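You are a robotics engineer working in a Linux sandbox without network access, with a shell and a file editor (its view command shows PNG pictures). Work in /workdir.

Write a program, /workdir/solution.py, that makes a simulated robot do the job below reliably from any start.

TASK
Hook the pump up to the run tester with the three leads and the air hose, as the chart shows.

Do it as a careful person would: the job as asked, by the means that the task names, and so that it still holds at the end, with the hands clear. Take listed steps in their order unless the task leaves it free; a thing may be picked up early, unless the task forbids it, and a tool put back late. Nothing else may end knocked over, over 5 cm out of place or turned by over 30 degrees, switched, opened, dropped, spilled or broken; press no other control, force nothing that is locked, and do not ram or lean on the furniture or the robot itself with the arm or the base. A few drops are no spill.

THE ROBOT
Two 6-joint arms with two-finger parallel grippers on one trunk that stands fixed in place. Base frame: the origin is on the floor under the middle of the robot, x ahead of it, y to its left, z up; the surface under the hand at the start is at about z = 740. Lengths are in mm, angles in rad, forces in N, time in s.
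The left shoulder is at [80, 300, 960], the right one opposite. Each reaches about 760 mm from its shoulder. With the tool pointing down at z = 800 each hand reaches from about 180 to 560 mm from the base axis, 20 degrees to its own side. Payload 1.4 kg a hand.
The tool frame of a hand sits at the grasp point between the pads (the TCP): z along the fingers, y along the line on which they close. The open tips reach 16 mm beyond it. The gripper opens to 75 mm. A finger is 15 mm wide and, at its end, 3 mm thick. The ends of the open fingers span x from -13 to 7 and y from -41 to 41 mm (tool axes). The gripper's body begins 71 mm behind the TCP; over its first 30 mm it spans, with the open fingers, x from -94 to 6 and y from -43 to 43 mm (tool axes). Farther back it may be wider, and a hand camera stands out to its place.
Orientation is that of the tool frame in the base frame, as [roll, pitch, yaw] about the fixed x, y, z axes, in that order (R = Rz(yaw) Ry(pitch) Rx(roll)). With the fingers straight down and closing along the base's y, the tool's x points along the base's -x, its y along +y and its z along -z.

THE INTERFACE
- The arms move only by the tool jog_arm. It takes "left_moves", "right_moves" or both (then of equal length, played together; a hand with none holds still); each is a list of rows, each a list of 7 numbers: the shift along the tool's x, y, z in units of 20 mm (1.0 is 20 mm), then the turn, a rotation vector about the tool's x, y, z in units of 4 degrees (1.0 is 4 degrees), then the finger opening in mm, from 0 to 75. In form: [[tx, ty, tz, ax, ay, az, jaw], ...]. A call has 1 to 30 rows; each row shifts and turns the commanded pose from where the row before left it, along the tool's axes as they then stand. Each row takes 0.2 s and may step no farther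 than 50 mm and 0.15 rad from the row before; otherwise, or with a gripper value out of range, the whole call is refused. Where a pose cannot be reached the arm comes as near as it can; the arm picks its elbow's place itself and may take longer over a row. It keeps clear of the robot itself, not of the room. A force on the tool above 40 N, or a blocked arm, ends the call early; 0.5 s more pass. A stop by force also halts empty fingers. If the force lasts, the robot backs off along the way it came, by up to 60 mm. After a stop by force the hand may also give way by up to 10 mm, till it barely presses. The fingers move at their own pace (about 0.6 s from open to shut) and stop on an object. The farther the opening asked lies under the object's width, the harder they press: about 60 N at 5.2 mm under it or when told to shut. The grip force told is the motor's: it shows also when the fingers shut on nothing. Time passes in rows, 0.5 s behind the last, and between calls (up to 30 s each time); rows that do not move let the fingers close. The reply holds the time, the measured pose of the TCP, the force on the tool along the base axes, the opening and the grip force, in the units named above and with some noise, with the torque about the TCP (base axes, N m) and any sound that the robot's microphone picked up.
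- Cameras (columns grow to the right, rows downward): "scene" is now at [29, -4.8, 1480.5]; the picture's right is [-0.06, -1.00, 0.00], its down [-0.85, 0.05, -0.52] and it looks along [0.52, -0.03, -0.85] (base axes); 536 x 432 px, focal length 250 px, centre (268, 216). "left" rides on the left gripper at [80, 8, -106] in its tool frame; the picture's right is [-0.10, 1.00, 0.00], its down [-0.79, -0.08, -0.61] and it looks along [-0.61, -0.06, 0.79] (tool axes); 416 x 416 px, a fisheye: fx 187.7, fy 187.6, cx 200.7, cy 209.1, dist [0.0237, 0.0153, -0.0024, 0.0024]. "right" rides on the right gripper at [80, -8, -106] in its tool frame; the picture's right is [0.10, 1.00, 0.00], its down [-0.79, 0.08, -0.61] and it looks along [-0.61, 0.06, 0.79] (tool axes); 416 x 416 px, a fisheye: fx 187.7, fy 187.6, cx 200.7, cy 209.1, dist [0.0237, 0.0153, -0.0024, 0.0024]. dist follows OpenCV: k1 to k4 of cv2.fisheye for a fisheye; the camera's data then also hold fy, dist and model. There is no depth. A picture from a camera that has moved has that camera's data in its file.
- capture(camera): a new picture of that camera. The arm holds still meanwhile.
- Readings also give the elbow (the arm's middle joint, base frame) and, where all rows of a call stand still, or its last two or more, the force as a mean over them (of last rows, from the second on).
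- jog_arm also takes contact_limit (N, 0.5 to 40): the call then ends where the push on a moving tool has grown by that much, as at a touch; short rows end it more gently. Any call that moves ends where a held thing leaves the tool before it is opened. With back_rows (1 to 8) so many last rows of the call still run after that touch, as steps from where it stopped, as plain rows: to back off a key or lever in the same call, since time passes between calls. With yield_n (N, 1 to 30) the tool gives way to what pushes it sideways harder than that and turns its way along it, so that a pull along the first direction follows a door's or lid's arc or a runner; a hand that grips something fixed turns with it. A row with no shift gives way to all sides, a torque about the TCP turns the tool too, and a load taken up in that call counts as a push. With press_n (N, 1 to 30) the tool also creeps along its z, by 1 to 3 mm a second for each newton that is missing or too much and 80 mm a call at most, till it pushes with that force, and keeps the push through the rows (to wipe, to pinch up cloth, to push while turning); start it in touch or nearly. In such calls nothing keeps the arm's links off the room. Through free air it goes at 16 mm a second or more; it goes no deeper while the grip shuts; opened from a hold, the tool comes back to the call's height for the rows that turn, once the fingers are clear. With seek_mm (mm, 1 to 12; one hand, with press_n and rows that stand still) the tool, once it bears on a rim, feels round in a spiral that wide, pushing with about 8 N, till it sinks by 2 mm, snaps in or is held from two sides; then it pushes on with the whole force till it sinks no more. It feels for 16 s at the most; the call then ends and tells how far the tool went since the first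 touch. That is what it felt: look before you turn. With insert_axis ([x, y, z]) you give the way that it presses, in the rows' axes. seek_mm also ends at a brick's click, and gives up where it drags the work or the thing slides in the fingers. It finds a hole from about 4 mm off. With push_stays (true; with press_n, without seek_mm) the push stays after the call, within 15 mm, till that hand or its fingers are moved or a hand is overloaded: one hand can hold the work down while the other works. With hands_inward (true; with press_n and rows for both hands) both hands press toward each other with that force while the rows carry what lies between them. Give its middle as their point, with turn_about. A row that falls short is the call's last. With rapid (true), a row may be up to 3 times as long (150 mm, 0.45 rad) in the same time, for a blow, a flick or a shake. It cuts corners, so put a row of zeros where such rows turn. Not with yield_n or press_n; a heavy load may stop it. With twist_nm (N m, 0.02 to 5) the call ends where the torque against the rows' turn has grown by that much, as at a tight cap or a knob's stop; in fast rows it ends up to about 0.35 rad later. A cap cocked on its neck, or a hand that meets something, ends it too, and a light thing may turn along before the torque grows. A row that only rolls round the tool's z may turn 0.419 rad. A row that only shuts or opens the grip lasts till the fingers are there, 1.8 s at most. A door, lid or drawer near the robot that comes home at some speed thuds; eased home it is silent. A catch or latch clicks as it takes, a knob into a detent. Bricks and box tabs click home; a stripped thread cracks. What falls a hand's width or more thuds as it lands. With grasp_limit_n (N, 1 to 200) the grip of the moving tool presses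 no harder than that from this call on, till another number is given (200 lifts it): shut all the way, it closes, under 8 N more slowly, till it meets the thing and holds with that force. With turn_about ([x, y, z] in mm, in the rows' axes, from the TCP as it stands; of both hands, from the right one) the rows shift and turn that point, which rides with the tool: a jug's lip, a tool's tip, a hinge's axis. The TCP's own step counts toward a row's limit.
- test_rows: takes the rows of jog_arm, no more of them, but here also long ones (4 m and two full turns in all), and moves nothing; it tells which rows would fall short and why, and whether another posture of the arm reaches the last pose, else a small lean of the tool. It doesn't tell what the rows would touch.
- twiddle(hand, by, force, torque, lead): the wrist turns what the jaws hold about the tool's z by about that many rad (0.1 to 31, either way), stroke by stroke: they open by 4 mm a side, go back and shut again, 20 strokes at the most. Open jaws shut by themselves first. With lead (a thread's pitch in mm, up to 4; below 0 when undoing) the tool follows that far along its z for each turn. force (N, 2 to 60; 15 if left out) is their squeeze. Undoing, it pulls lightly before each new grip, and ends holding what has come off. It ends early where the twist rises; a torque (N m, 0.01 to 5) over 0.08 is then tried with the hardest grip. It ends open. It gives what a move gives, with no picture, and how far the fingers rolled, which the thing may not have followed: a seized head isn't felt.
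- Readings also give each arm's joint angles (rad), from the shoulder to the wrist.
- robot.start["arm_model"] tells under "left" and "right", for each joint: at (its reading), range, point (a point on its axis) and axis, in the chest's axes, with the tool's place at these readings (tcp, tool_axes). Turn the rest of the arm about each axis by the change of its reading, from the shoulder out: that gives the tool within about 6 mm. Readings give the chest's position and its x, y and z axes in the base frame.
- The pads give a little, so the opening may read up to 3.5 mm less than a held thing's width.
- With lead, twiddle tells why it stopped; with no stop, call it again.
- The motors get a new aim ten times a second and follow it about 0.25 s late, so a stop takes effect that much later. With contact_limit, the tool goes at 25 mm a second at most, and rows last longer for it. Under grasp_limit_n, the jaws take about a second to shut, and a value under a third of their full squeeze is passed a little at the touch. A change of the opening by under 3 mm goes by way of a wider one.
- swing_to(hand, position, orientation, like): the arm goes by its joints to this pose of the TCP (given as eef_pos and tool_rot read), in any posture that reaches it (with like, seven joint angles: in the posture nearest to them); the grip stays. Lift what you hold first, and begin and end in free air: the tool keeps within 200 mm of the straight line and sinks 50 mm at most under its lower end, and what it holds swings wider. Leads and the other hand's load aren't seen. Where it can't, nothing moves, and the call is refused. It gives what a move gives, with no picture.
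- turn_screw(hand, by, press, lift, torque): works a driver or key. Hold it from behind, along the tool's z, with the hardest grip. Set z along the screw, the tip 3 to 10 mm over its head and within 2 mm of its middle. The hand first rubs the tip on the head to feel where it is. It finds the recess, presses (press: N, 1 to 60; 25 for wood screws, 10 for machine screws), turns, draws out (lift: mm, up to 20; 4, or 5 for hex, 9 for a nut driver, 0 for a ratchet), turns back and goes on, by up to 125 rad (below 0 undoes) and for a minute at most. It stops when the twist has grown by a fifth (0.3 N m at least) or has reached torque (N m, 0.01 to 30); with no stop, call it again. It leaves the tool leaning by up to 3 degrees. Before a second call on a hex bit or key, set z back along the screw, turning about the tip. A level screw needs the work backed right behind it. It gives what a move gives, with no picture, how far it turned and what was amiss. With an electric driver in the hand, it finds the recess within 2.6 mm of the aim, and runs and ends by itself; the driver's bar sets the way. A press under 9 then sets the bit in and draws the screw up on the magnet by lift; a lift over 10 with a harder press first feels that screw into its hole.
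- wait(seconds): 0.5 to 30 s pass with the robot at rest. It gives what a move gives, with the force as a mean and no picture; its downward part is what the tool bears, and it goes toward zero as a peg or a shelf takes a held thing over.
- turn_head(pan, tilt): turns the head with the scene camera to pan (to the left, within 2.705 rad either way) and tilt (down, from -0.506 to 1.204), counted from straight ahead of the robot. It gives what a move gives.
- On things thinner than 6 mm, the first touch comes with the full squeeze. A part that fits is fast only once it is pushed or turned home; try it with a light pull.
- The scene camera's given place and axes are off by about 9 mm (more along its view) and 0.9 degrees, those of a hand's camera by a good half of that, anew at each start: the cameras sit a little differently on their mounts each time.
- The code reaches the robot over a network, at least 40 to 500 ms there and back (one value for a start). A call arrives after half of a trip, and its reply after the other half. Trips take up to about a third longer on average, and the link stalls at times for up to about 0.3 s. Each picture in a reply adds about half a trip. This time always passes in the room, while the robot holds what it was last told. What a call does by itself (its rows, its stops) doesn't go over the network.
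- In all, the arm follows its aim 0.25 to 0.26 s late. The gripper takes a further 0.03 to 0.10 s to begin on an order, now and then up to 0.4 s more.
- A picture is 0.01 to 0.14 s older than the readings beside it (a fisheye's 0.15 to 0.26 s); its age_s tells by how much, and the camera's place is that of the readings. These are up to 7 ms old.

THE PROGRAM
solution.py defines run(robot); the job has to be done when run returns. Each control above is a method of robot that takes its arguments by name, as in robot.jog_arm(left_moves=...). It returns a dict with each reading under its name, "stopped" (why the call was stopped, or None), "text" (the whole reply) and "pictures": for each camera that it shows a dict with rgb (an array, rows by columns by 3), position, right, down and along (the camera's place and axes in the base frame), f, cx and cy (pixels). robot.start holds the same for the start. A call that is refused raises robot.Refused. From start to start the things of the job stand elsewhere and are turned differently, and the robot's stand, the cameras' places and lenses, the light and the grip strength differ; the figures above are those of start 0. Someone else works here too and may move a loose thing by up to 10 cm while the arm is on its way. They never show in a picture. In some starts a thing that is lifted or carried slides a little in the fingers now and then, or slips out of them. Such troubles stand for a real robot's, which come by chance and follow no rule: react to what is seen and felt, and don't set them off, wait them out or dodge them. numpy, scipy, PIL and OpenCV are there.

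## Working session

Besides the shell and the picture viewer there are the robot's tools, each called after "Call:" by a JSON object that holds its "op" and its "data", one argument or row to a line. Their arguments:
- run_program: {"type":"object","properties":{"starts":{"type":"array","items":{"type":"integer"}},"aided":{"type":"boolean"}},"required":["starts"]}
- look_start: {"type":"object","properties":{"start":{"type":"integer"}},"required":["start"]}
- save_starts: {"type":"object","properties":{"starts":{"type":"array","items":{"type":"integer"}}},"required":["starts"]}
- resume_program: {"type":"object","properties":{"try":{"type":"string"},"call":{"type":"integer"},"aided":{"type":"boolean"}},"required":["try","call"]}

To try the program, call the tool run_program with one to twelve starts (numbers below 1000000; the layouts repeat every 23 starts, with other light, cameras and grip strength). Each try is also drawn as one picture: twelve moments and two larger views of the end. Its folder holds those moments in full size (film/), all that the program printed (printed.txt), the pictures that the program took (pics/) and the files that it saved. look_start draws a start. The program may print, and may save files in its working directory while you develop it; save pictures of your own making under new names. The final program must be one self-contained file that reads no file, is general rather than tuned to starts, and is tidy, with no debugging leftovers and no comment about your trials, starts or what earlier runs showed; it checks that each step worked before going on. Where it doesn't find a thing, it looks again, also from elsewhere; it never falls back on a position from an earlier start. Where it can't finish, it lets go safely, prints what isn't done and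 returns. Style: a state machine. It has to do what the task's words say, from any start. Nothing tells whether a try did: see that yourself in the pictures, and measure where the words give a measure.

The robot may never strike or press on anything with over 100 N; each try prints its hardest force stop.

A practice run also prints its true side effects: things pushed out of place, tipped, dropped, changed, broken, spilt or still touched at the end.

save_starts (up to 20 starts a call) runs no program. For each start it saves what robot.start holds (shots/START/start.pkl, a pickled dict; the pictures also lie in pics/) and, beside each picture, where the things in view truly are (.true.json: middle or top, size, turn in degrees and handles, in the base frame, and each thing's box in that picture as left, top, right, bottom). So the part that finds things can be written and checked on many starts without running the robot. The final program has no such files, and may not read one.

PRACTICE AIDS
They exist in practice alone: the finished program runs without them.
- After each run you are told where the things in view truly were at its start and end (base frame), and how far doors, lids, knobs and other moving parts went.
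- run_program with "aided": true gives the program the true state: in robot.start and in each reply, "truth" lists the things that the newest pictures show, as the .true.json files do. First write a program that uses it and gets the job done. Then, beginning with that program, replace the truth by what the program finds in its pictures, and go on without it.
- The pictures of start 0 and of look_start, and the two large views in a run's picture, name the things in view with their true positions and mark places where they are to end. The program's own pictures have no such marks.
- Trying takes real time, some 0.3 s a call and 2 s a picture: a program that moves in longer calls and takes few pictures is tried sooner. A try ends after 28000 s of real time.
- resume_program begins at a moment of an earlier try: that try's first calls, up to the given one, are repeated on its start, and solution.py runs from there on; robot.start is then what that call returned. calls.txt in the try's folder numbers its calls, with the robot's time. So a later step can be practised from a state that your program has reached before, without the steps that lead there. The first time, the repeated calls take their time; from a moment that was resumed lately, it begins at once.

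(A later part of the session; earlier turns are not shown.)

Call:
{"op": "run_program", "data": {
  "starts": [46,47,49,52,55,57,60,62,64,67,68,58]
}}

```text
start 46: the program ran to its end; ended at 906 s after 318 calls; force stops 0; side effects: none; picture: runs/030_start46/film.png
truly, at the start (base frame, mm): red test lead middle [415.0, 245.0, 743.0]; red plug middle [347.0, 119.0, 746.0], turned -19.0 degrees; red plug middle [388.0, 104.0, 746.0], turned -19.0 degrees; blue test lead middle [329.0, -387.0, 743.0]; blue plug middle [328.0, -244.0, 746.0], turned -8.0 degrees; blue plug middle [372.0, -251.0, 746.0], turned -10.0 degrees; purple test lead middle [517.0, 383.0, 743.0]; purple plug middle [567.0, 248.0, 746.0], turned 30.0 degrees; purple plug middle [605.0, 270.0, 746.0], turned 30.0 degrees; yellow air hose middle [362.0, -301.0, 745.0]; hose plug middle [352.0, -159.0, 747.0], turned -3.0 degrees; hose plug middle [396.0, -162.0, 747.0], turned -3.0 degrees; finished twin pump middle [587.0, 72.0, 859.0], turned -90.0 degrees
truly, at the end (base frame, mm): red test lead middle [451.0, -65.0, 770.0]; red plug middle [519.0, 122.0, 802.0], turned 92.0 degrees; red plug middle [519.0, -204.0, 802.0], turned 91.0 degrees; blue test lead middle [415.0, -76.0, 774.0]; blue plug middle [520.0, 94.0, 802.0], turned -91.0 degrees; blue plug middle [519.0, -240.0, 802.0], turned -89.0 degrees; purple test lead middle [430.0, -55.0, 770.0]; purple plug middle [520.0, 66.0, 802.0], turned 91.0 degrees; purple plug middle [518.0, -168.0, 802.0], turned 89.0 degrees; yellow air hose middle [431.0, -126.0, 779.0]; hose plug middle [519.0, -288.0, 802.0], turned -90.0 degrees; hose plug middle [519.0, 33.0, 802.0], turned -88.0 degrees
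All eight plugs are home.

start 47: the program ran to its end; ended at 1544 s after 518 calls; force stops 0; side effects: none; picture: runs/030_start47/film.png
truly, at the start (base frame, mm): red test lead middle [458.0, 363.0, 743.0]; red plug middle [410.0, 228.0, 746.0], turned -11.0 degrees; red plug middle [453.0, 220.0, 746.0], turned -11.0 degrees; blue test lead middle [412.0, -260.0, 743.0]; blue plug middle [344.0, -134.0, 746.0], turned 19.0 degrees; blue plug middle [386.0, -120.0, 746.0], turned 19.0 degrees; purple test lead middle [467.0, 535.0, 743.0]; purple plug middle [459.0, 392.0, 746.0], turned 1.0 degrees; purple plug middle [503.0, 396.0, 746.0], turned 6.0 degrees; yellow air hose middle [382.0, -113.0, 745.0]; hose plug middle [331.0, 21.0, 747.0], turned 12.0 degrees; hose plug middle [374.0, 30.0, 747.0], turned 12.0 degrees; finished twin pump middle [587.0, 272.0, 859.0], turned -90.0 degrees
truly, at the end (base frame, mm): red test lead middle [440.0, 159.0, 775.0]; red plug middle [519.0, -4.0, 802.0], turned -90.0 degrees; red plug middle [519.0, 322.0, 802.0], turned -88.0 degrees; blue test lead middle [416.0, 118.0, 779.0]; blue plug middle [520.0, 294.0, 802.0], turned -89.0 degrees; blue plug middle [519.0, -40.0, 802.0], turned 90.0 degrees; purple test lead middle [436.0, 130.0, 775.0]; purple plug middle [520.0, 266.0, 802.0], turned -88.0 degrees; purple plug middle [519.0, 32.0, 802.0], turned -90.0 degrees; yellow air hose middle [409.0, 74.0, 776.0]; hose plug middle [519.0, 234.0, 802.0], turned -88.0 degrees; hose plug middle [519.0, -88.0, 802.0], turned 74.0 degrees; head gasket middle [455.0, -770.0, 758.0], turned -90.0 degrees
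pick: the fingers came down on something
All eight plugs are home.

start 49: the program ran to its end; ended at 1955 s after 557 calls; force stops 0; side effects: none; picture: runs/030_start49/film.png
truly, at the start (base frame, mm): red test lead middle [386.0, 404.0, 743.0]; red plug middle [388.0, 261.0, 746.0], turned 9.0 degrees; red plug middle [431.0, 268.0, 746.0], turned 9.0 degrees; blue test lead middle [397.0, -277.0, 743.0]; blue plug middle [342.0, -152.0, 746.0], turned 38.0 degrees; blue plug middle [382.0, -136.0, 746.0], turned 11.0 degrees; purple test lead middle [469.0, 252.0, 743.0]; purple plug middle [427.0, 114.0, 746.0], turned -8.0 degrees; purple plug middle [471.0, 108.0, 746.0], turned -8.0 degrees; yellow air hose middle [396.0, -328.0, 746.0]; hose plug middle [462.0, -200.0, 748.0], turned -41.0 degrees; hose plug middle [497.0, -227.0, 747.0], turned -36.0 degrees; finished twin pump middle [587.0, 122.0, 859.0], turned -90.0 degrees
truly, at the end (base frame, mm): red test lead middle [430.0, 4.0, 779.0]; red plug middle [519.0, 172.0, 802.0], turned 92.0 degrees; red plug middle [519.0, -154.0, 802.0], turned -92.0 degrees; blue test lead middle [452.0, -3.0, 786.0]; blue plug middle [518.0, -190.0, 802.0], turned -89.0 degrees; blue plug middle [520.0, 144.0, 802.0], turned -90.0 degrees; purple test lead middle [439.0, -33.0, 780.0]; purple plug middle [519.0, -118.0, 802.0], turned -90.0 degrees; purple plug middle [519.0, 116.0, 802.0], turned -89.0 degrees; yellow air hose middle [409.0, -78.0, 775.0]; hose plug middle [519.0, -237.0, 802.0], turned -95.0 degrees; hose plug middle [519.0, 84.0, 801.0], turned -96.0 degrees
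pick: the fingers came down on something
All eight plugs are home.

start 52: the program ran to its end; ended at 1967 s after 620 calls; force stops 2, the hardest at 40 N; side effects: none; picture: runs/030_start52/film.png
truly, at the start (base frame, mm): red test lead middle [346.0, 257.0, 743.0]; red plug middle [376.0, 117.0, 746.0], turned 21.0 degrees; red plug middle [417.0, 133.0, 746.0], turned 21.0 degrees; blue test lead middle [374.0, -310.0, 743.0]; blue plug middle [304.0, -179.0, 746.0], turned 22.0 degrees; blue plug middle [344.0, -177.0, 746.0], turned 23.0 degrees; purple test lead middle [414.0, 360.0, 743.0]; purple plug middle [402.0, 217.0, 746.0], turned 4.0 degrees; purple plug middle [446.0, 220.0, 746.0], turned 4.0 degrees; yellow air hose middle [400.0, -221.0, 745.0]; hose plug middle [342.0, -92.0, 747.0], turned 15.0 degrees; hose plug middle [385.0, -78.0, 747.0], turned 15.0 degrees
truly, at the end (base frame, mm): red test lead middle [388.0, 45.0, 772.0]; red plug middle [469.0, 222.0, 802.0], turned -89.0 degrees; red plug middle [469.0, -104.0, 802.0], turned -90.0 degrees; blue test lead middle [388.0, 42.0, 782.0]; blue plug middle [469.0, 194.0, 802.0], turned 90.0 degrees; blue plug middle [469.0, -140.0, 802.0], turned -90.0 degrees; purple test lead middle [412.0, 77.0, 794.0]; purple plug middle [469.0, 166.0, 802.0], turned 90.0 degrees; purple plug middle [468.0, -68.0, 802.0], turned 89.0 degrees; yellow air hose middle [378.0, -26.0, 785.0]; hose plug middle [469.0, 133.0, 802.0], turned -90.0 degrees; hose plug middle [469.0, -188.0, 802.0], turned -94.0 degrees
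lay_down: the cable is caught
measure: the plug sits too far askew
lay_down: the cable is caught
pick: the fingers came down on something
All eight plugs are home.

start 55: the program ran to its end; ended at 1630 s after 483 calls; force stops 0; side effects: none; picture: runs/030_start55/film.png
truly, at the start (base frame, mm): red test lead middle [394.0, 461.0, 743.0]; red plug middle [312.0, 344.0, 746.0], turned -26.0 degrees; red plug middle [352.0, 325.0, 746.0], turned -26.0 degrees; blue test lead middle [305.0, -176.0, 743.0]; blue plug middle [215.0, -65.0, 746.0], turned 30.0 degrees; blue plug middle [253.0, -43.0, 746.0], turned 30.0 degrees; purple test lead middle [546.0, 556.0, 743.0]; purple plug middle [505.0, 419.0, 746.0], turned -8.0 degrees; yellow air hose middle [340.0, -221.0, 746.0]; hose plug middle [406.0, -94.0, 748.0], turned -40.0 degrees; hose plug middle [443.0, -120.0, 747.0], turned -36.0 degrees; finished twin pump middle [537.0, 222.0, 859.0], turned -90.0 degrees
truly, at the end (base frame, mm): red test lead middle [394.0, 107.0, 787.0]; red plug middle [469.0, -54.0, 802.0], turned 90.0 degrees; red plug middle [468.0, 272.0, 802.0], turned 92.0 degrees; blue test lead middle [397.0, 105.0, 791.0]; blue plug middle [469.0, 244.0, 802.0], turned 90.0 degrees; blue plug middle [468.0, -90.0, 802.0], turned -90.0 degrees; purple test lead middle [401.0, 61.0, 798.0]; purple plug middle [469.0, -18.0, 802.0], turned 89.0 degrees; purple plug middle [469.0, 216.0, 802.0], turned -88.0 degrees; yellow air hose middle [359.0, 22.0, 773.0]; hose plug middle [469.0, 183.0, 802.0], turned -85.0 degrees; hose plug middle [468.0, -137.0, 802.0], turned -89.0 degrees; head gasket middle [405.0, -820.0, 758.0], turned -90.0 degrees
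pick: the fingers shut to 0.0 mm
All eight plugs are home.

start 57: the program ran to its end; ended at 1491 s after 521 calls; force stops 3, the hardest at 60 N; side effects: none; picture: runs/030_start57/film.png
truly, at the start (base frame, mm): red test lead middle [314.0, 271.0, 743.0]; red plug middle [380.0, 144.0, 746.0], turned 36.0 degrees; red plug middle [415.0, 170.0, 746.0], turned 36.0 degrees; blue test lead middle [469.0, -250.0, 743.0]; blue plug middle [434.0, -111.0, 746.0], turned 5.0 degrees; blue plug middle [478.0, -107.0, 746.0], turned 5.0 degrees; purple test lead middle [488.0, 373.0, 743.0]; purple plug middle [399.0, 261.0, 746.0], turned -30.0 degrees; purple plug middle [437.0, 239.0, 746.0], turned -29.0 degrees; yellow air hose middle [388.0, -192.0, 744.0]; hose plug middle [349.0, -54.0, 747.0], turned 7.0 degrees; hose plug middle [393.0, -49.0, 747.0], turned 7.0 degrees; finished twin pump middle [587.0, 222.0, 859.0], turned -90.0 degrees
truly, at the end (base frame, mm): red test lead middle [425.0, 112.0, 781.0]; red plug middle [520.0, 272.0, 802.0], turned -89.0 degrees; red plug middle [519.0, -54.0, 802.0], turned 87.0 degrees; blue test lead middle [419.0, 79.0, 771.0]; blue plug middle [519.0, -90.0, 802.0], turned -92.0 degrees; blue plug middle [520.0, 244.0, 802.0], turned -91.0 degrees; purple test lead middle [431.0, 97.0, 788.0]; purple plug middle [519.0, -18.0, 802.0], turned -91.0 degrees; purple plug middle [519.0, 216.0, 802.0], turned -89.0 degrees; yellow air hose middle [434.0, 24.0, 781.0]; hose plug middle [519.0, -137.0, 802.0], turned -91.0 degrees; hose plug middle [519.0, 184.0, 802.0], turned -87.0 degrees
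lay_down: stopped in row 1 (left hand): the force on the tool passed its limit at 60 N (the readings are from after the stop); the commanded pose is now the measured one
lay_down: the cable is caught
survey: stopped in row 11 (left hand): the force on the tool passed its limit at 41 N (the readings are from after the stop); the commanded pose is now the measured one
lay_down: the cable is caught
lay_down: the cable is caught
survey: stopped in row 14 (left hand): the force on the tool passed its limit at 40 N (the readings are from after the stop); the commanded pose is now the measured one
verify: the purple lead has come out of Z2
All eight plugs are home.

start 60: the program ran to its end; ended at 1682 s after 581 calls; force stops 0; side effects: none; picture: runs/030_start60/film.png
truly, at the start (base frame, mm): red test lead middle [338.0, 543.0, 743.0]; red plug middle [383.0, 407.0, 746.0], turned 27.0 degrees; red plug middle [422.0, 428.0, 746.0], turned 27.0 degrees; blue test lead middle [504.0, -156.0, 743.0]; blue plug middle [465.0, -28.0, 746.0], turned 21.0 degrees; blue plug middle [506.0, -12.0, 746.0], turned 21.0 degrees; purple test lead middle [485.0, 459.0, 743.0]; purple plug middle [444.0, 321.0, 746.0], turned -8.0 degrees; purple plug middle [487.0, 315.0, 746.0], turned -8.0 degrees; yellow air hose middle [347.0, -134.0, 744.0]; hose plug middle [368.0, 7.0, 747.0], turned -18.0 degrees; hose plug middle [410.0, -6.0, 747.0], turned -18.0 degrees; finished twin pump middle [587.0, 272.0, 859.0], turned -90.0 degrees
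truly, at the end (base frame, mm): red test lead middle [417.0, 165.0, 767.0]; red plug middle [518.0, -4.0, 802.0], turned -92.0 degrees; red plug middle [519.0, 322.0, 802.0], turned 91.0 degrees; blue test lead middle [447.0, 149.0, 778.0]; blue plug middle [518.0, 293.0, 802.0], turned -87.0 degrees; blue plug middle [519.0, -40.0, 802.0], turned -91.0 degrees; purple test lead middle [488.0, 106.0, 782.0]; purple plug middle [518.0, 32.0, 802.0], turned 90.0 degrees; purple plug middle [519.0, 265.0, 802.0], turned 92.0 degrees; yellow air hose middle [437.0, 76.0, 781.0]; hose plug middle [519.0, -87.0, 802.0], turned -91.0 degrees; hose plug middle [519.0, 233.0, 802.0], turned -87.0 degrees; head gasket middle [455.0, -770.0, 758.0], turned -90.0 degrees
lay_down: the cable is caught
All eight plugs are home.

start 62: the program ran to its end; ended at 1594 s after 564 calls; force stops 0; side effects: none; picture: runs/030_start62/film.png
truly, at the start (base frame, mm): red test lead middle [327.0, 405.0, 743.0]; red plug middle [263.0, 277.0, 746.0], turned -18.0 degrees; red plug middle [305.0, 264.0, 746.0], turned -18.0 degrees; blue test lead middle [316.0, -236.0, 743.0]; blue plug middle [219.0, -130.0, 746.0], turned 28.0 degrees; blue plug middle [257.0, -106.0, 746.0], turned 33.0 degrees; purple test lead middle [398.0, 500.0, 743.0]; purple plug middle [426.0, 360.0, 746.0], turned 16.0 degrees; purple plug middle [468.0, 375.0, 746.0], turned 22.0 degrees; yellow air hose middle [319.0, -181.0, 746.0]; hose plug middle [336.0, -40.0, 747.0], turned -18.0 degrees; hose plug middle [380.0, -51.0, 747.0], turned -15.0 degrees; finished twin pump middle [537.0, 222.0, 859.0], turned -90.0 degrees
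truly, at the end (base frame, mm): red test lead middle [375.0, 111.0, 794.0]; red plug middle [469.0, -54.0, 802.0], turned -90.0 degrees; red plug middle [470.0, 272.0, 802.0], turned -90.0 degrees; blue test lead middle [372.0, 76.0, 798.0]; blue plug middle [469.0, -90.0, 802.0], turned -90.0 degrees; blue plug middle [469.0, 244.0, 802.0], turned 88.0 degrees; purple test lead middle [374.0, 100.0, 778.0]; purple plug middle [469.0, -18.0, 802.0], turned -91.0 degrees; purple plug middle [469.0, 216.0, 802.0], turned 91.0 degrees; yellow air hose middle [383.0, 24.0, 784.0]; hose plug middle [469.0, -137.0, 802.0], turned -89.0 degrees; hose plug middle [469.0, 183.0, 802.0], turned -88.0 degrees; head gasket middle [405.0, -820.0, 758.0], turned -90.0 degrees
pick: the fingers shut to 2.4 mm
pick: the fingers shut to 2.4 mm
All eight plugs are home.

start 64: the program ran to its end; ended at 1025 s after 325 calls; force stops 0; side effects: none; picture: runs/030_start64/film.png
truly, at the start (base frame, mm): red test lead middle [427.0, 189.0, 743.0]; red plug middle [396.0, 49.0, 746.0], turned -3.0 degrees; red plug middle [440.0, 46.0, 746.0], turned -3.0 degrees; blue test lead middle [402.0, -426.0, 743.0]; blue plug middle [345.0, -294.0, 746.0], turned 15.0 degrees; blue plug middle [388.0, -283.0, 746.0], turned 15.0 degrees; purple test lead middle [497.0, 317.0, 743.0]; purple plug middle [439.0, 186.0, 746.0], turned -21.0 degrees; purple plug middle [481.0, 175.0, 746.0], turned -15.0 degrees; yellow air hose middle [418.0, -315.0, 744.0]; hose plug middle [362.0, -181.0, 747.0], turned -4.0 degrees; hose plug middle [406.0, -184.0, 747.0], turned -4.0 degrees; finished twin pump middle [587.0, 72.0, 859.0], turned -90.0 degrees
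truly, at the end (base frame, mm): red test lead middle [438.0, -40.0, 784.0]; red plug middle [519.0, 122.0, 802.0], turned 92.0 degrees; red plug middle [519.0, -204.0, 802.0], turned -90.0 degrees; blue test lead middle [432.0, -74.0, 786.0]; blue plug middle [519.0, 93.0, 802.0], turned -87.0 degrees; blue plug middle [519.0, -240.0, 802.0], turned 92.0 degrees; purple test lead middle [421.0, -48.0, 774.0]; purple plug middle [519.0, -168.0, 802.0], turned -90.0 degrees; purple plug middle [520.0, 66.0, 802.0], turned 91.0 degrees; yellow air hose middle [432.0, -130.0, 784.0]; hose plug middle [519.0, -288.0, 802.0], turned -91.0 degrees; hose plug middle [520.0, 33.0, 802.0], turned -88.0 degrees
All eight plugs are home.

start 67: the program ran to its end; ended at 1521 s after 472 calls; force stops 0; side effects: none; picture: runs/030_start67/film.png
truly, at the start (base frame, mm): red test lead middle [420.0, 428.0, 743.0]; red plug middle [347.0, 307.0, 746.0], turned -21.0 degrees; red plug middle [387.0, 287.0, 746.0], turned -22.0 degrees; blue test lead middle [414.0, -185.0, 743.0]; blue plug middle [352.0, -56.0, 746.0], turned 17.0 degrees; blue plug middle [395.0, -44.0, 746.0], turned 17.0 degrees; purple test lead middle [463.0, 561.0, 744.0]; purple plug middle [468.0, 418.0, 746.0], turned 3.0 degrees; purple plug middle [498.0, 423.0, 746.0], turned 8.0 degrees; yellow air hose middle [433.0, -87.0, 745.0]; hose plug middle [362.0, 38.0, 747.0], turned -2.0 degrees; hose plug middle [406.0, 36.0, 747.0], turned -2.0 degrees; finished twin pump middle [587.0, 272.0, 859.0], turned -90.0 degrees
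truly, at the end (base frame, mm): red test lead middle [428.0, 147.0, 776.0]; red plug middle [519.0, -4.0, 802.0], turned 89.0 degrees; red plug middle [519.0, 321.0, 802.0], turned -90.0 degrees; blue test lead middle [423.0, 136.0, 773.0]; blue plug middle [518.0, -40.0, 802.0], turned -88.0 degrees; blue plug middle [518.0, 293.0, 802.0], turned 92.0 degrees; purple test lead middle [466.0, 123.0, 785.0]; purple plug middle [519.0, 32.0, 802.0], turned -90.0 degrees; purple plug middle [518.0, 265.0, 802.0], turned 92.0 degrees; yellow air hose middle [441.0, 64.0, 777.0]; hose plug middle [519.0, -87.0, 802.0], turned -91.0 degrees; hose plug middle [519.0, 233.0, 802.0], turned -86.0 degrees; head gasket middle [455.0, -770.0, 758.0], turned -90.0 degrees
lay_down: the cable is caught
lay_down: the cable is caught
All eight plugs are home.

start 68: the program ran to its end; ended at 1617 s after 511 calls; force stops 1, the hardest at 40 N; side effects: none; picture: runs/030_start68/film.png
truly, at the start (base frame, mm): red test lead middle [326.0, 279.0, 743.0]; red plug middle [330.0, 136.0, 746.0], turned 10.0 degrees; red plug middle [373.0, 144.0, 746.0], turned 10.0 degrees; blue test lead middle [360.0, -356.0, 743.0]; blue plug middle [302.0, -226.0, 746.0], turned 15.0 degrees; blue plug middle [345.0, -214.0, 746.0], turned 15.0 degrees; purple test lead middle [452.0, 229.0, 743.0]; purple plug middle [455.0, 86.0, 746.0], turned 10.0 degrees; purple plug middle [498.0, 93.0, 746.0], turned 10.0 degrees; yellow air hose middle [485.0, -329.0, 744.0]; hose plug middle [444.0, -192.0, 747.0], turned 8.0 degrees; hose plug middle [488.0, -186.0, 747.0], turned 8.0 degrees; finished twin pump middle [587.0, 122.0, 859.0], turned -90.0 degrees
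truly, at the end (base frame, mm): red test lead middle [416.0, 0.0, 783.0]; red plug middle [519.0, -154.0, 802.0], turned -92.0 degrees; red plug middle [519.0, 171.0, 802.0], turned 92.0 degrees; blue test lead middle [413.0, -26.0, 791.0]; blue plug middle [519.0, 144.0, 802.0], turned -90.0 degrees; blue plug middle [518.0, -190.0, 802.0], turned -90.0 degrees; purple test lead middle [403.0, 3.0, 774.0]; purple plug middle [520.0, 115.0, 802.0], turned -91.0 degrees; purple plug middle [519.0, -118.0, 802.0], turned -90.0 degrees; yellow air hose middle [421.0, -77.0, 781.0]; hose plug middle [518.0, -237.0, 802.0], turned -90.0 degrees; hose plug middle [519.0, 83.0, 802.0], turned -88.0 degrees
pick: the fingers shut to 0.0 mm
pick: the fingers came down on something
pick: the fingers came down on something
pick: the fingers shut to 0.0 mm
pick: the fingers came down on something
All eight plugs are home.

start 58: the program ran to its end; ended at 1550 s after 513 calls; force stops 0; side effects: none; picture: runs/030_start58/film.png
truly, at the start (base frame, mm): red test lead middle [455.0, 469.0, 743.0]; red plug middle [356.0, 360.0, 746.0], turned -36.0 degrees; red plug middle [397.0, 343.0, 746.0], turned -34.0 degrees; blue test lead middle [380.0, -179.0, 743.0]; blue plug middle [383.0, -36.0, 746.0], turned -10.0 degrees; blue plug middle [427.0, -44.0, 746.0], turned -10.0 degrees; purple test lead middle [552.0, 535.0, 743.0]; purple plug middle [575.0, 394.0, 746.0], turned 14.0 degrees; yellow air hose middle [546.0, -274.0, 744.0]; hose plug middle [463.0, -157.0, 747.0], turned 26.0 degrees; hose plug middle [503.0, -138.0, 747.0], turned 26.0 degrees; finished twin pump middle [587.0, 222.0, 859.0], turned -90.0 degrees
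truly, at the end (base frame, mm): red test lead middle [443.0, 108.0, 787.0]; red plug middle [519.0, -54.0, 802.0], turned 88.0 degrees; red plug middle [519.0, 272.0, 802.0], turned 90.0 degrees; blue test lead middle [427.0, 64.0, 770.0]; blue plug middle [520.0, 244.0, 802.0], turned -89.0 degrees; blue plug middle [519.0, -90.0, 802.0], turned 88.0 degrees; purple test lead middle [419.0, 104.0, 763.0]; purple plug middle [518.0, 216.0, 802.0], turned 91.0 degrees; purple plug middle [519.0, -18.0, 802.0], turned 90.0 degrees; yellow air hose middle [449.0, 35.0, 790.0]; hose plug middle [519.0, -137.0, 802.0], turned 88.0 degrees; hose plug middle [519.0, 184.0, 802.0], turned -86.0 degrees; head gasket middle [455.0, -820.0, 758.0], turned -90.0 degrees
pick: the fingers came down on something
lift: the arm does not reach
pick: the fingers shut to 2.7 mm
All eight plugs are home.
```

View /workdir/runs/030_start47/film.png

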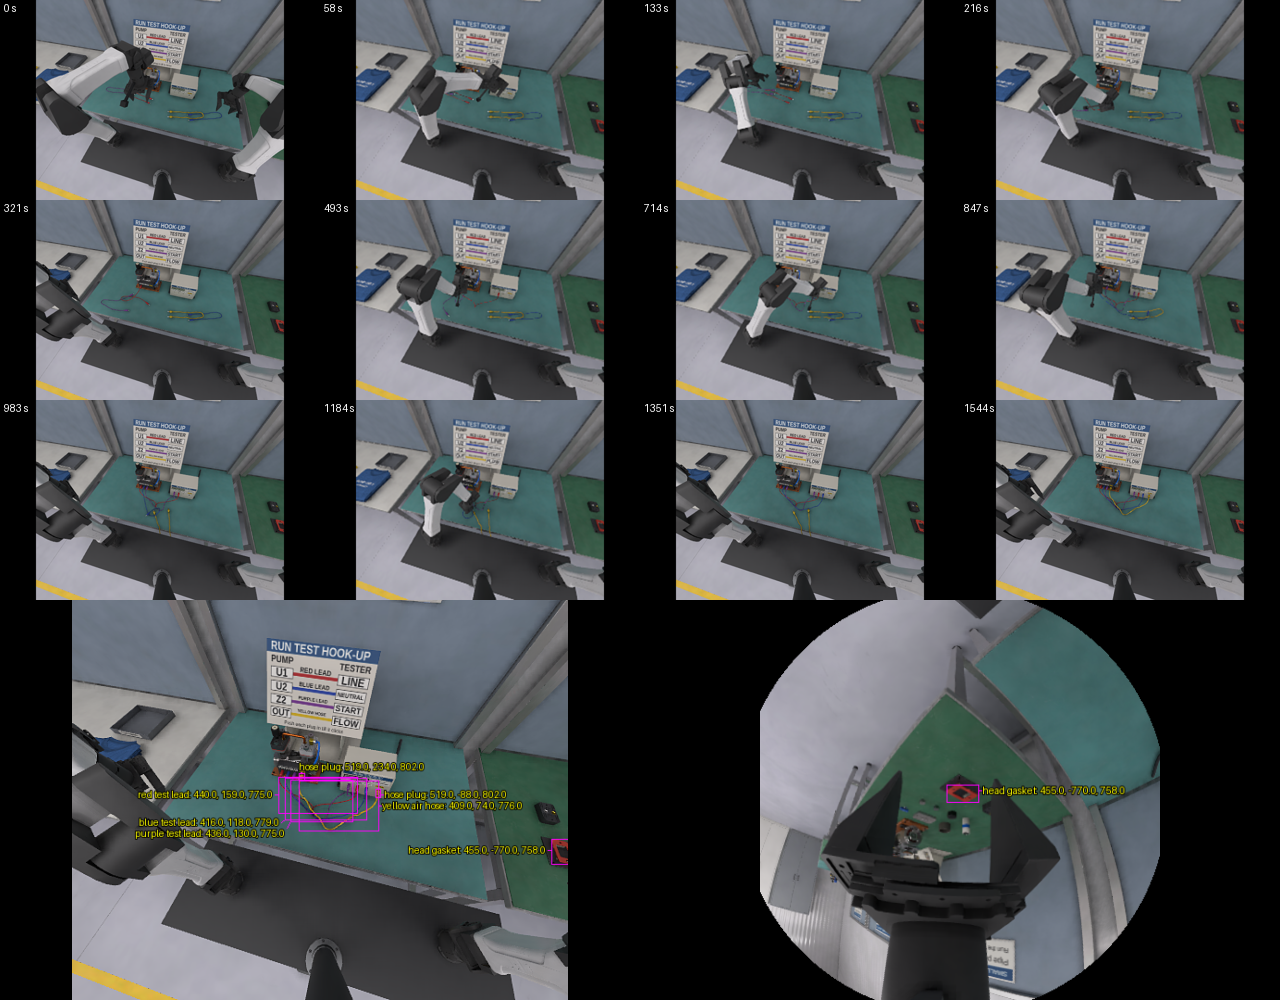

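View /workdir/runs/030_start57/film.png

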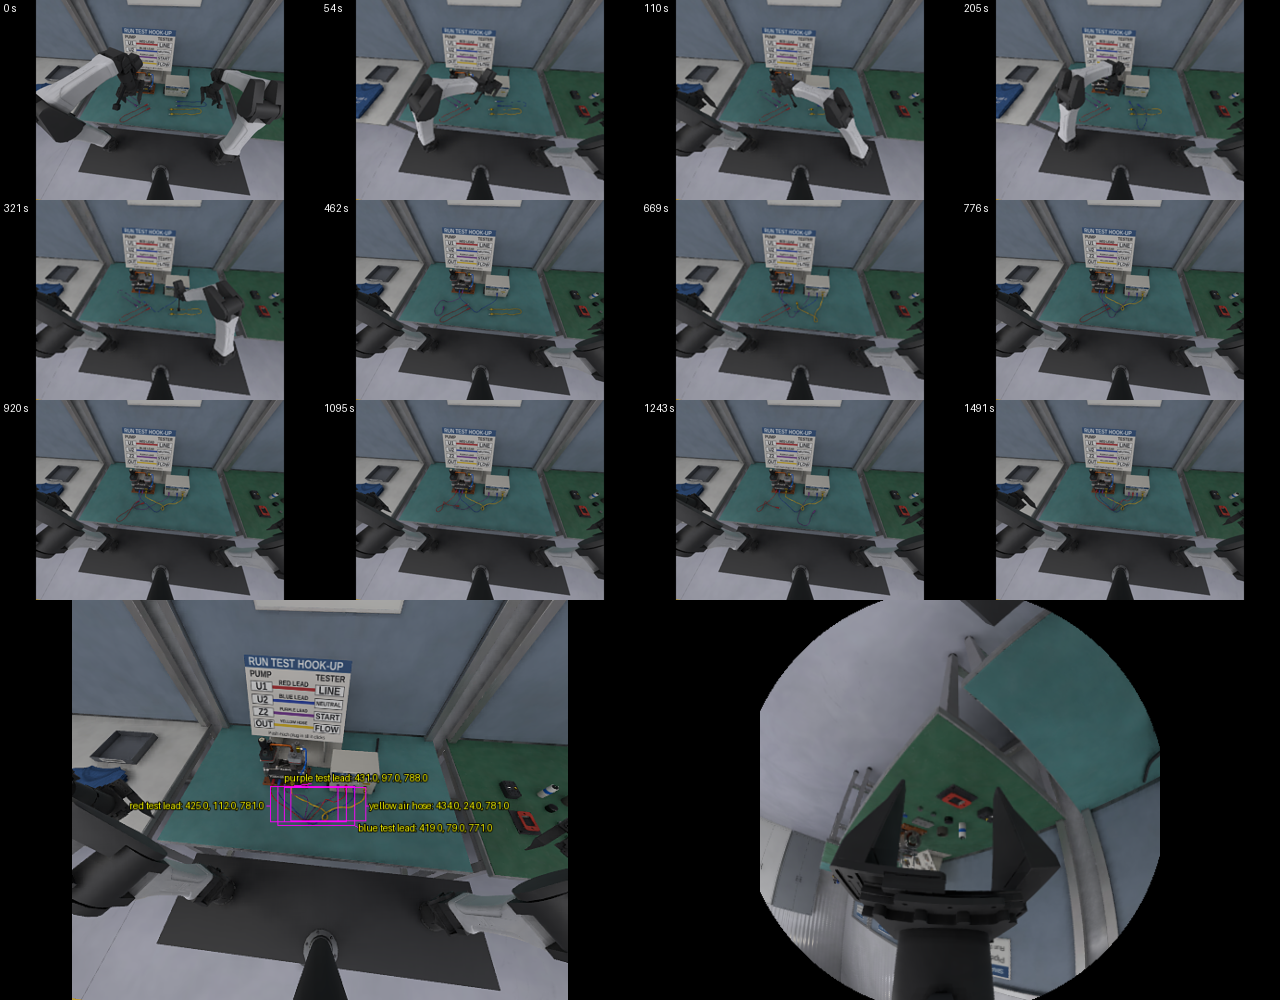

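```bash
cd /workdir; cp solution.py dev/solution_v6.py; cp -r src dev/src_v6; ls runs/030_start57/pics | grep png | tr '\n' ' '; ls runs/030_start47/pics | grep png | tail -5; ls runs/030_start57/film
```

```text
000_left.png 000_right.png 000_scene.png 006_scene.png 010_left.png 012_left.png 014_left.png 017_left.png 019_left.png 022_left.png 024_left.png 027_left.png 029_left.png 032_left.png 034_left.png 037_left.png 042_right.png 045_right.png 047_right.png 050_right.png 053_right.png 055_right.png 058_right.png 061_right.png 063_right.png 066_right.png 068_right.png 071_right.png 075_scene.png 079_right.png 100_scene.png 104_left.png 119_left.png 131_scene.png 133_right.png 145_right.png 156_scene.png 160_left.png 178_scene.png 181_left.png 195_left.png 205_scene.png 207_left.png 217_left.png 230_scene.png 232_right.png 243_right.png 256_scene.png 258_right.png 275_scene.png 278_left.png 290_left.png 302_left.png 315_left.png 328_scene.png 330_left.png 349_scene.png 351_left.png 371_scene.png 373_left.png 391_scene.png 394_left.png 405_left.png 416_scene.png 418_left.png 433_scene.png 435_left.png 456_left.png 459_right.png 461_scene.png 463_left.png 480_scene.png 482_left.png 492_left.png 503_scene.png 505_left.png 516_left.png 518_left.png 531_left.png 534_right.png 548_left.png 551_right.png 567_left.png 570_right.png 537_scene.png
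539_left.png
549_left.png
561_left.png
565_right.png
00_0s.png
01_54s.png
02_110s.png
03_205s.png
04_321s.png
05_462s.png
06_669s.png
07_776s.png
08_920s.png
09_1095s.png
10_1243s.png
11_1491s.png
```

```bash
cd /workdir && cat > dev/endpics.py <<'E'
import sys,glob,cv2,numpy as np
tiles=[]
for d in sorted(glob.glob(f'/workdir/runs/{sys.argv[1]}_*')):
    pair=[]
    for a in ('left','right'):
        f=sorted(glob.glob(f'{d}/pics/*_{a}.png'),key=lambda f:int(f.split('/')[-1].split('_')[0]))[-1]
        im=cv2.imread(f)[110:250,115:295]
        pair.append(cv2.resize(im,None,fx=1.45,fy=1.45,interpolation=cv2.INTER_CUBIC))
    t=np.hstack(pair); cv2.putText(t,d.split('_')[-1],(3,14),0,0.5,(0,255,255),1); tiles.append(t)
while len(tiles)%3: tiles.append(0*tiles[0])
cv2.imwrite('/workdir/v/a.png',np.vstack([np.hstack(tiles[i:i+3]) for i in range(0,len(tiles),3)]))
E
python3 dev/endpics.py 030
```

```text
(no output)
```

View /workdir/v/a.png

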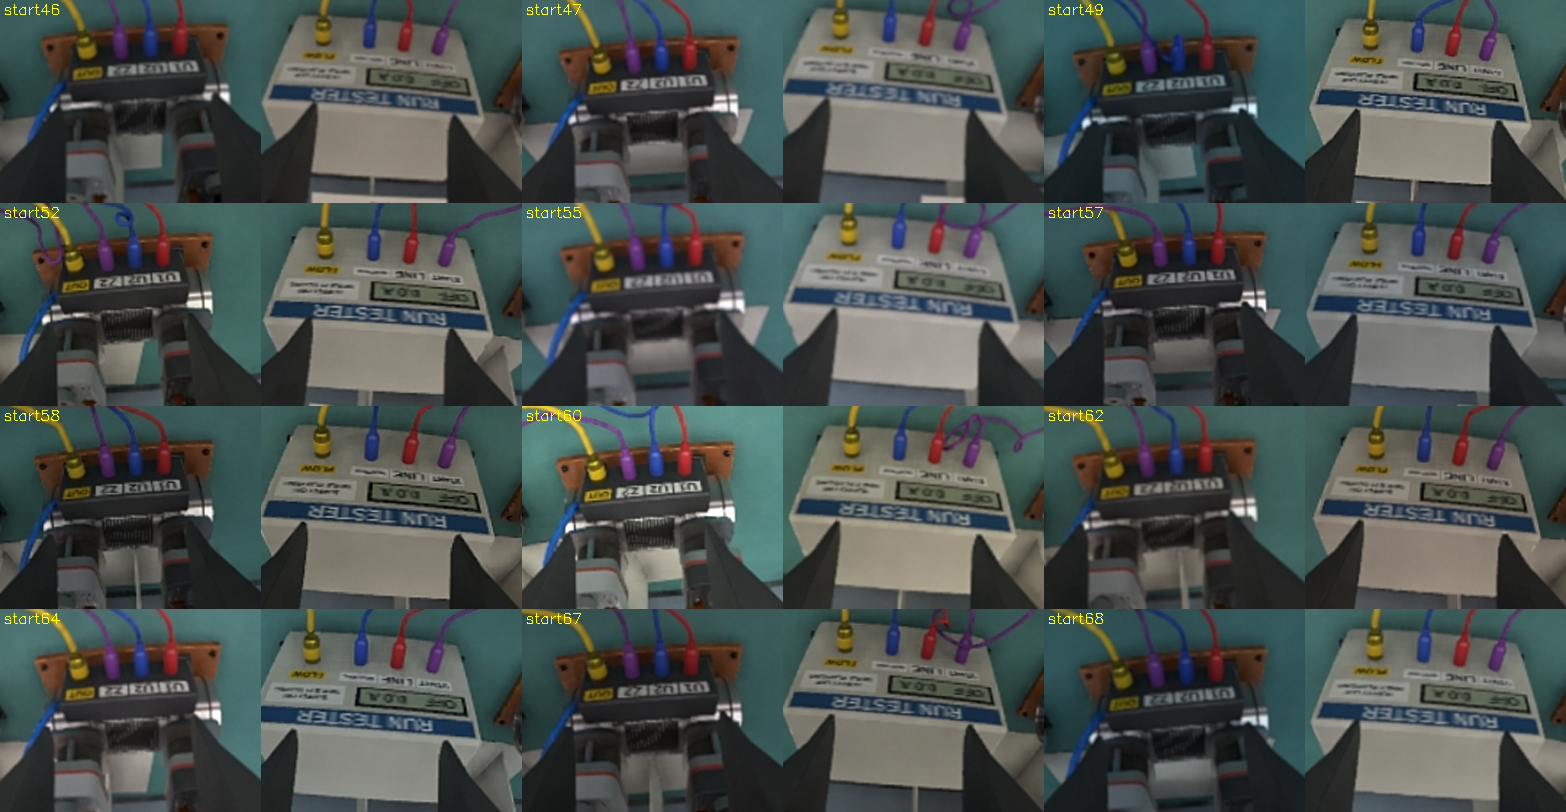

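```bash
cd /workdir && cat > dev/pm.py <<'E'
"pm.py run n... : montage of the program's own pictures"
import sys,glob,cv2,numpy as np
d='/workdir/runs/'+sys.argv[1]; T=[]
for n in sys.argv[2:]:
    f=glob.glob(f'{d}/pics/{int(n):03d}_*.png')[0]; im=cv2.imread(f)
    if 'scene' in f: im=im[120:300,170:350]
    else: im=im[30:350,50:370]
    im=(255*(cv2.resize(im,(390,390),interpolation=cv2.INTER_CUBIC)/255)**0.75).astype('u1'); cv2.putText(im,f.split('/')[-1],(3,14),0,0.5,(0,255,255),1); T.append(im)
while len(T)%4: T.append(0*T[0])
cv2.imwrite('/workdir/v/a.png',np.vstack([np.hstack(T[i:i+4]) for i in range(0,len(T),4)]))
E
python3 dev/pm.py 030_start57 328 330 349 351 371 373 391 394 416 418 433 435; cut -d' ' -f1,2,4 runs/030_start57/calls.txt | sed -n '300,425p' | sed 's/jog_arm//; s/capture/CAP/' | tr '\n' '|'
```

```text
300 832.6 |301 836.9 |302 839.0 |303 844.8 |304 846.4 |305 851.4 |306 852.3 CAP|307 868.4 |308 868.4 CAP|309 878.0 |310 880.5 |311 883.3 |312 885.4 |313 886.8 |314 887.8 |315 889.0 |316 890.6 |317 896.1 |318 899.4 |319 900.3 |320 901.5 |321 903.7 |322 909.5 |323 911.0 |324 913.7 |325 915.3 |326 919.3 |327 920.4 CAP|328 933.4 |329 933.4 CAP|330 943.4 |331 946.0 |332 948.8 |333 950.6 |334 952.0 |335 953.2 |336 955.0 |337 957.4 |338 963.3 |339 965.5 |340 966.4 |341 970.6 |342 972.4 |343 973.6 |344 975.2 |345 980.6 |346 981.5 CAP|347 997.8 |348 999.4 |349 999.5 CAP|350 1006.2 |351 1009.0 |352 1012.0 |353 1014.0 |354 1015.2 |355 1016.4 |356 1018.0 |357 1020.4 |358 1025.2 |359 1027.8 |360 1027.8 CAP|361 1030.7 |362 1032.9 |363 1034.6 |364 1036.2 |365 1037.4 |366 1039.8 |367 1041.0 |368 1042.5 |369 1045.9 |370 1046.8 CAP|371 1058.7 |372 1058.7 CAP|373 1067.1 |374 1070.1 |375 1073.0 |376 1075.0 |377 1076.5 |378 1077.4 |379 1078.6 |380 1080.5 |381 1085.8 |382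 1087.1 |383 1088.9 |384 1090.0 |385 1091.6 |386 1094.2 |387 1095.0 CAP|388 1107.0 |389 1107.0 CAP|390 1114.6 |391 1117.1 |392 1119.9 |393 1122.2 |394 1123.4 |395 1124.6 |396 1126.5 |397 1128.9 |398 1131.8 |399 1134.5 |400 1135.3 |401 1138.7 |402 1140.8 |403 1142.0 |404 1143.6 |405 1147.0 |406 1148.5 |407 1152.8 |408 1157.4 |409 1157.4 CAP|410 1161.1 |411 1166.9 |412 1167.0 CAP|413 1171.7 |414 1172.2 CAP|415 1180.5 |416 1180.6 CAP|417 1186.5 |418 1189.3 |419 1191.7 |420 1192.6 |421 1193.8 |422 1195.7 |423 1198.1 |424 1221.7 |425 1227.4 |
```

View /workdir/v/a.png

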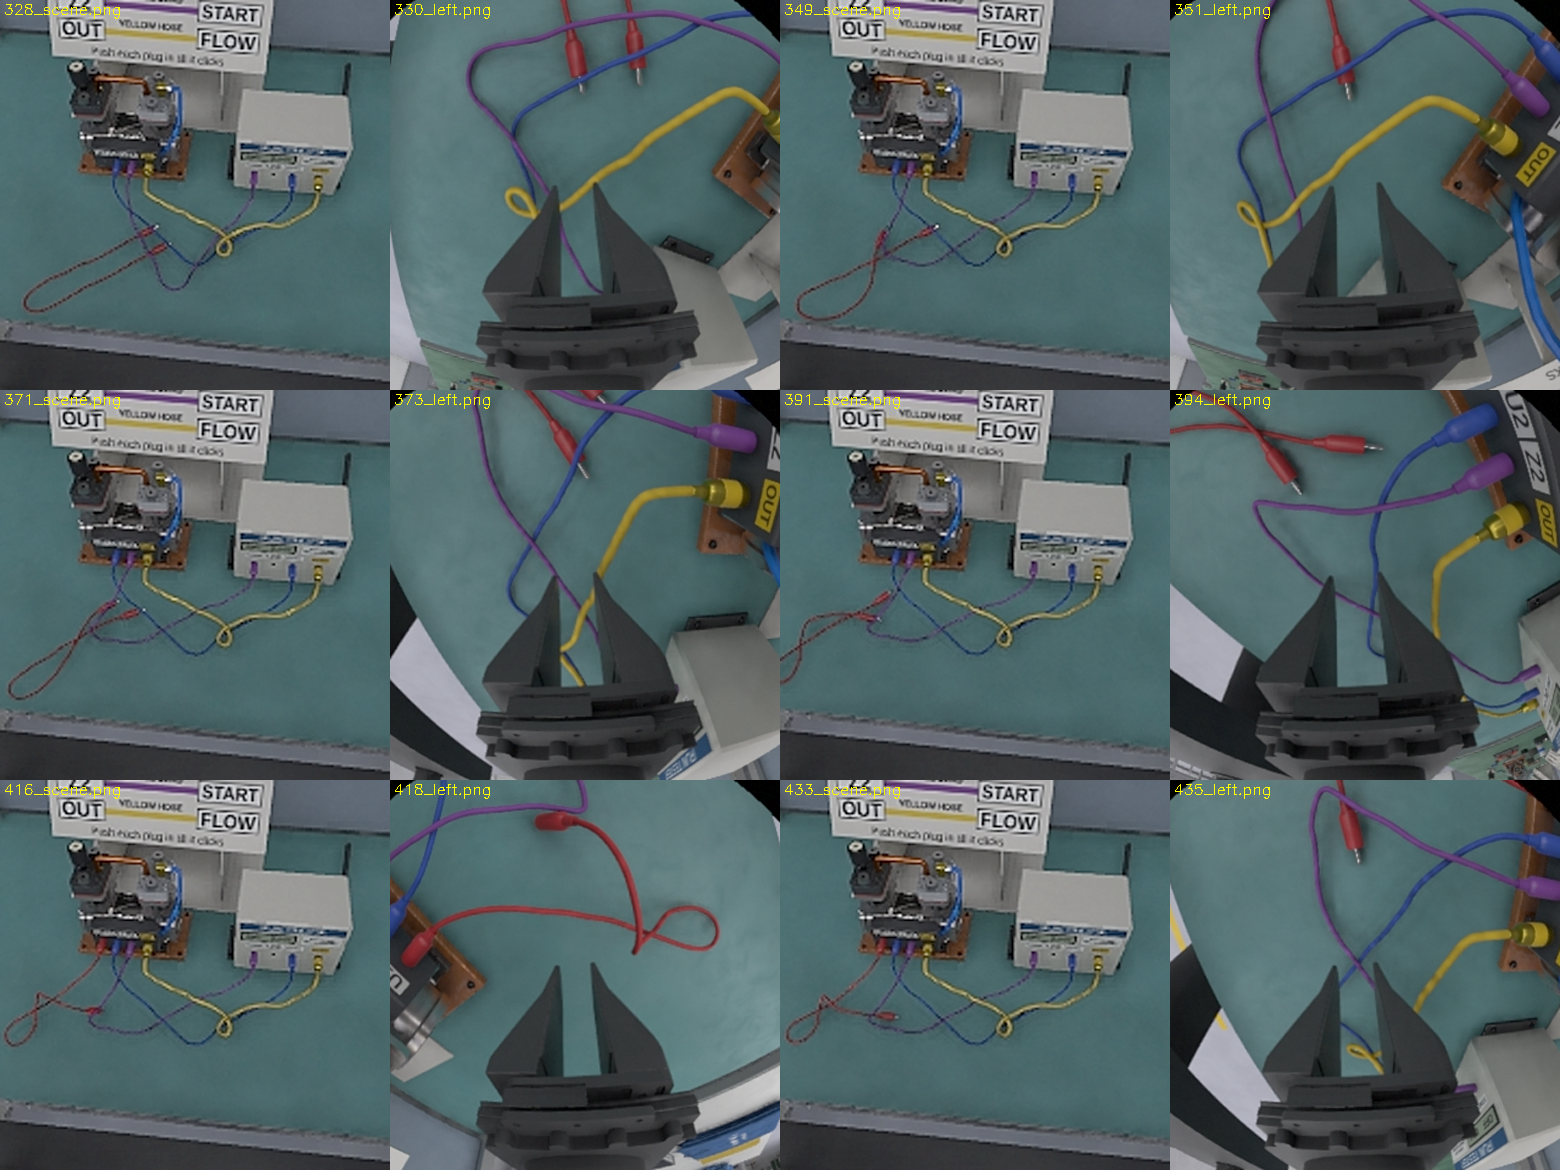

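```bash
cd /workdir && python3 dev/pm.py 030_start57 456 461 463 480 482 492 503 505 516 531 548 567; cut -d' ' -f1,2,4 runs/030_start57/calls.txt | sed -n '386,521p' | sed 's/jog_arm//; s/capture/CAP/' | tr '\n' '|'
```

```text
386 1094.2 |387 1095.0 CAP|388 1107.0 |389 1107.0 CAP|390 1114.6 |391 1117.1 |392 1119.9 |393 1122.2 |394 1123.4 |395 1124.6 |396 1126.5 |397 1128.9 |398 1131.8 |399 1134.5 |400 1135.3 |401 1138.7 |402 1140.8 |403 1142.0 |404 1143.6 |405 1147.0 |406 1148.5 |407 1152.8 |408 1157.4 |409 1157.4 CAP|410 1161.1 |411 1166.9 |412 1167.0 CAP|413 1171.7 |414 1172.2 CAP|415 1180.5 |416 1180.6 CAP|417 1186.5 |418 1189.3 |419 1191.7 |420 1192.6 |421 1193.8 |422 1195.7 |423 1198.1 |424 1221.7 |425 1227.4 |426 1232.5 |427 1233.6 |428 1234.5 |429 1235.7 |430 1237.2 |431 1242.6 |432 1243.3 CAP|433 1252.2 |434 1252.2 CAP|435 1259.6 |436 1262.3 |437 1264.2 |438 1265.6 |439 1266.7 |440 1268.5 |441 1270.9 |442 1285.6 |443 1288.2 |444 1288.2 CAP|445 1291.3 |446 1293.5 |447 1295.6 |448 1297.2 |449 1298.6 |450 1299.6 |451 1301.9 |452 1303.1 |453 1304.7 |454 1308.5 |455 1309.1 CAP|456 1318.1 |457 1318.1 CAP|458 1322.9 |459 1325.7 |460 1327.9 |461 1329.1 |462 1330.2 |463 1331.9 |464 1334.3 |465 1350.4 |466 1355.0 |467 1357.8 |468 1357.8 CAP|469 1360.8 |470 1360.8 CAP|471 1364.6 |472 1366.7 |473 1367.9 |474 1369.1 |475 1370.1 |476 1371.0 |477 1372.6 |478 1373.6 |479 1375.2 |480 1381.5 |481 1386.3 |482 1386.3 CAP|483 1390.0 |484 1395.4 |485 1395.4 CAP|486 1400.1 |487 1405.1 |488 1408.0 |489 1409.0 |490 1410.8 |491 1411.9 |492 1414.1 |493 1415.5 |494 1417.7 |495 1418.8 |496 1420.4 |497 1424.4 |498 1429.0 |499 1429.1 CAP|500 1432.8 |501 1438.2 |502 1438.2 CAP|503 1442.9 |504 1449.7 |505 1452.7 |506 1455.7 |507 1456.6 |508 1458.4 |509 1459.6 |510 1461.5 |511 1462.7 |512 1464.7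 |513 1465.8 |514 1467.4 |515 1473.0 |516 1477.2 |517 1477.3 CAP|518 1480.9 |519 1486.8 |520 1486.8 CAP|521 1491.5 |
```

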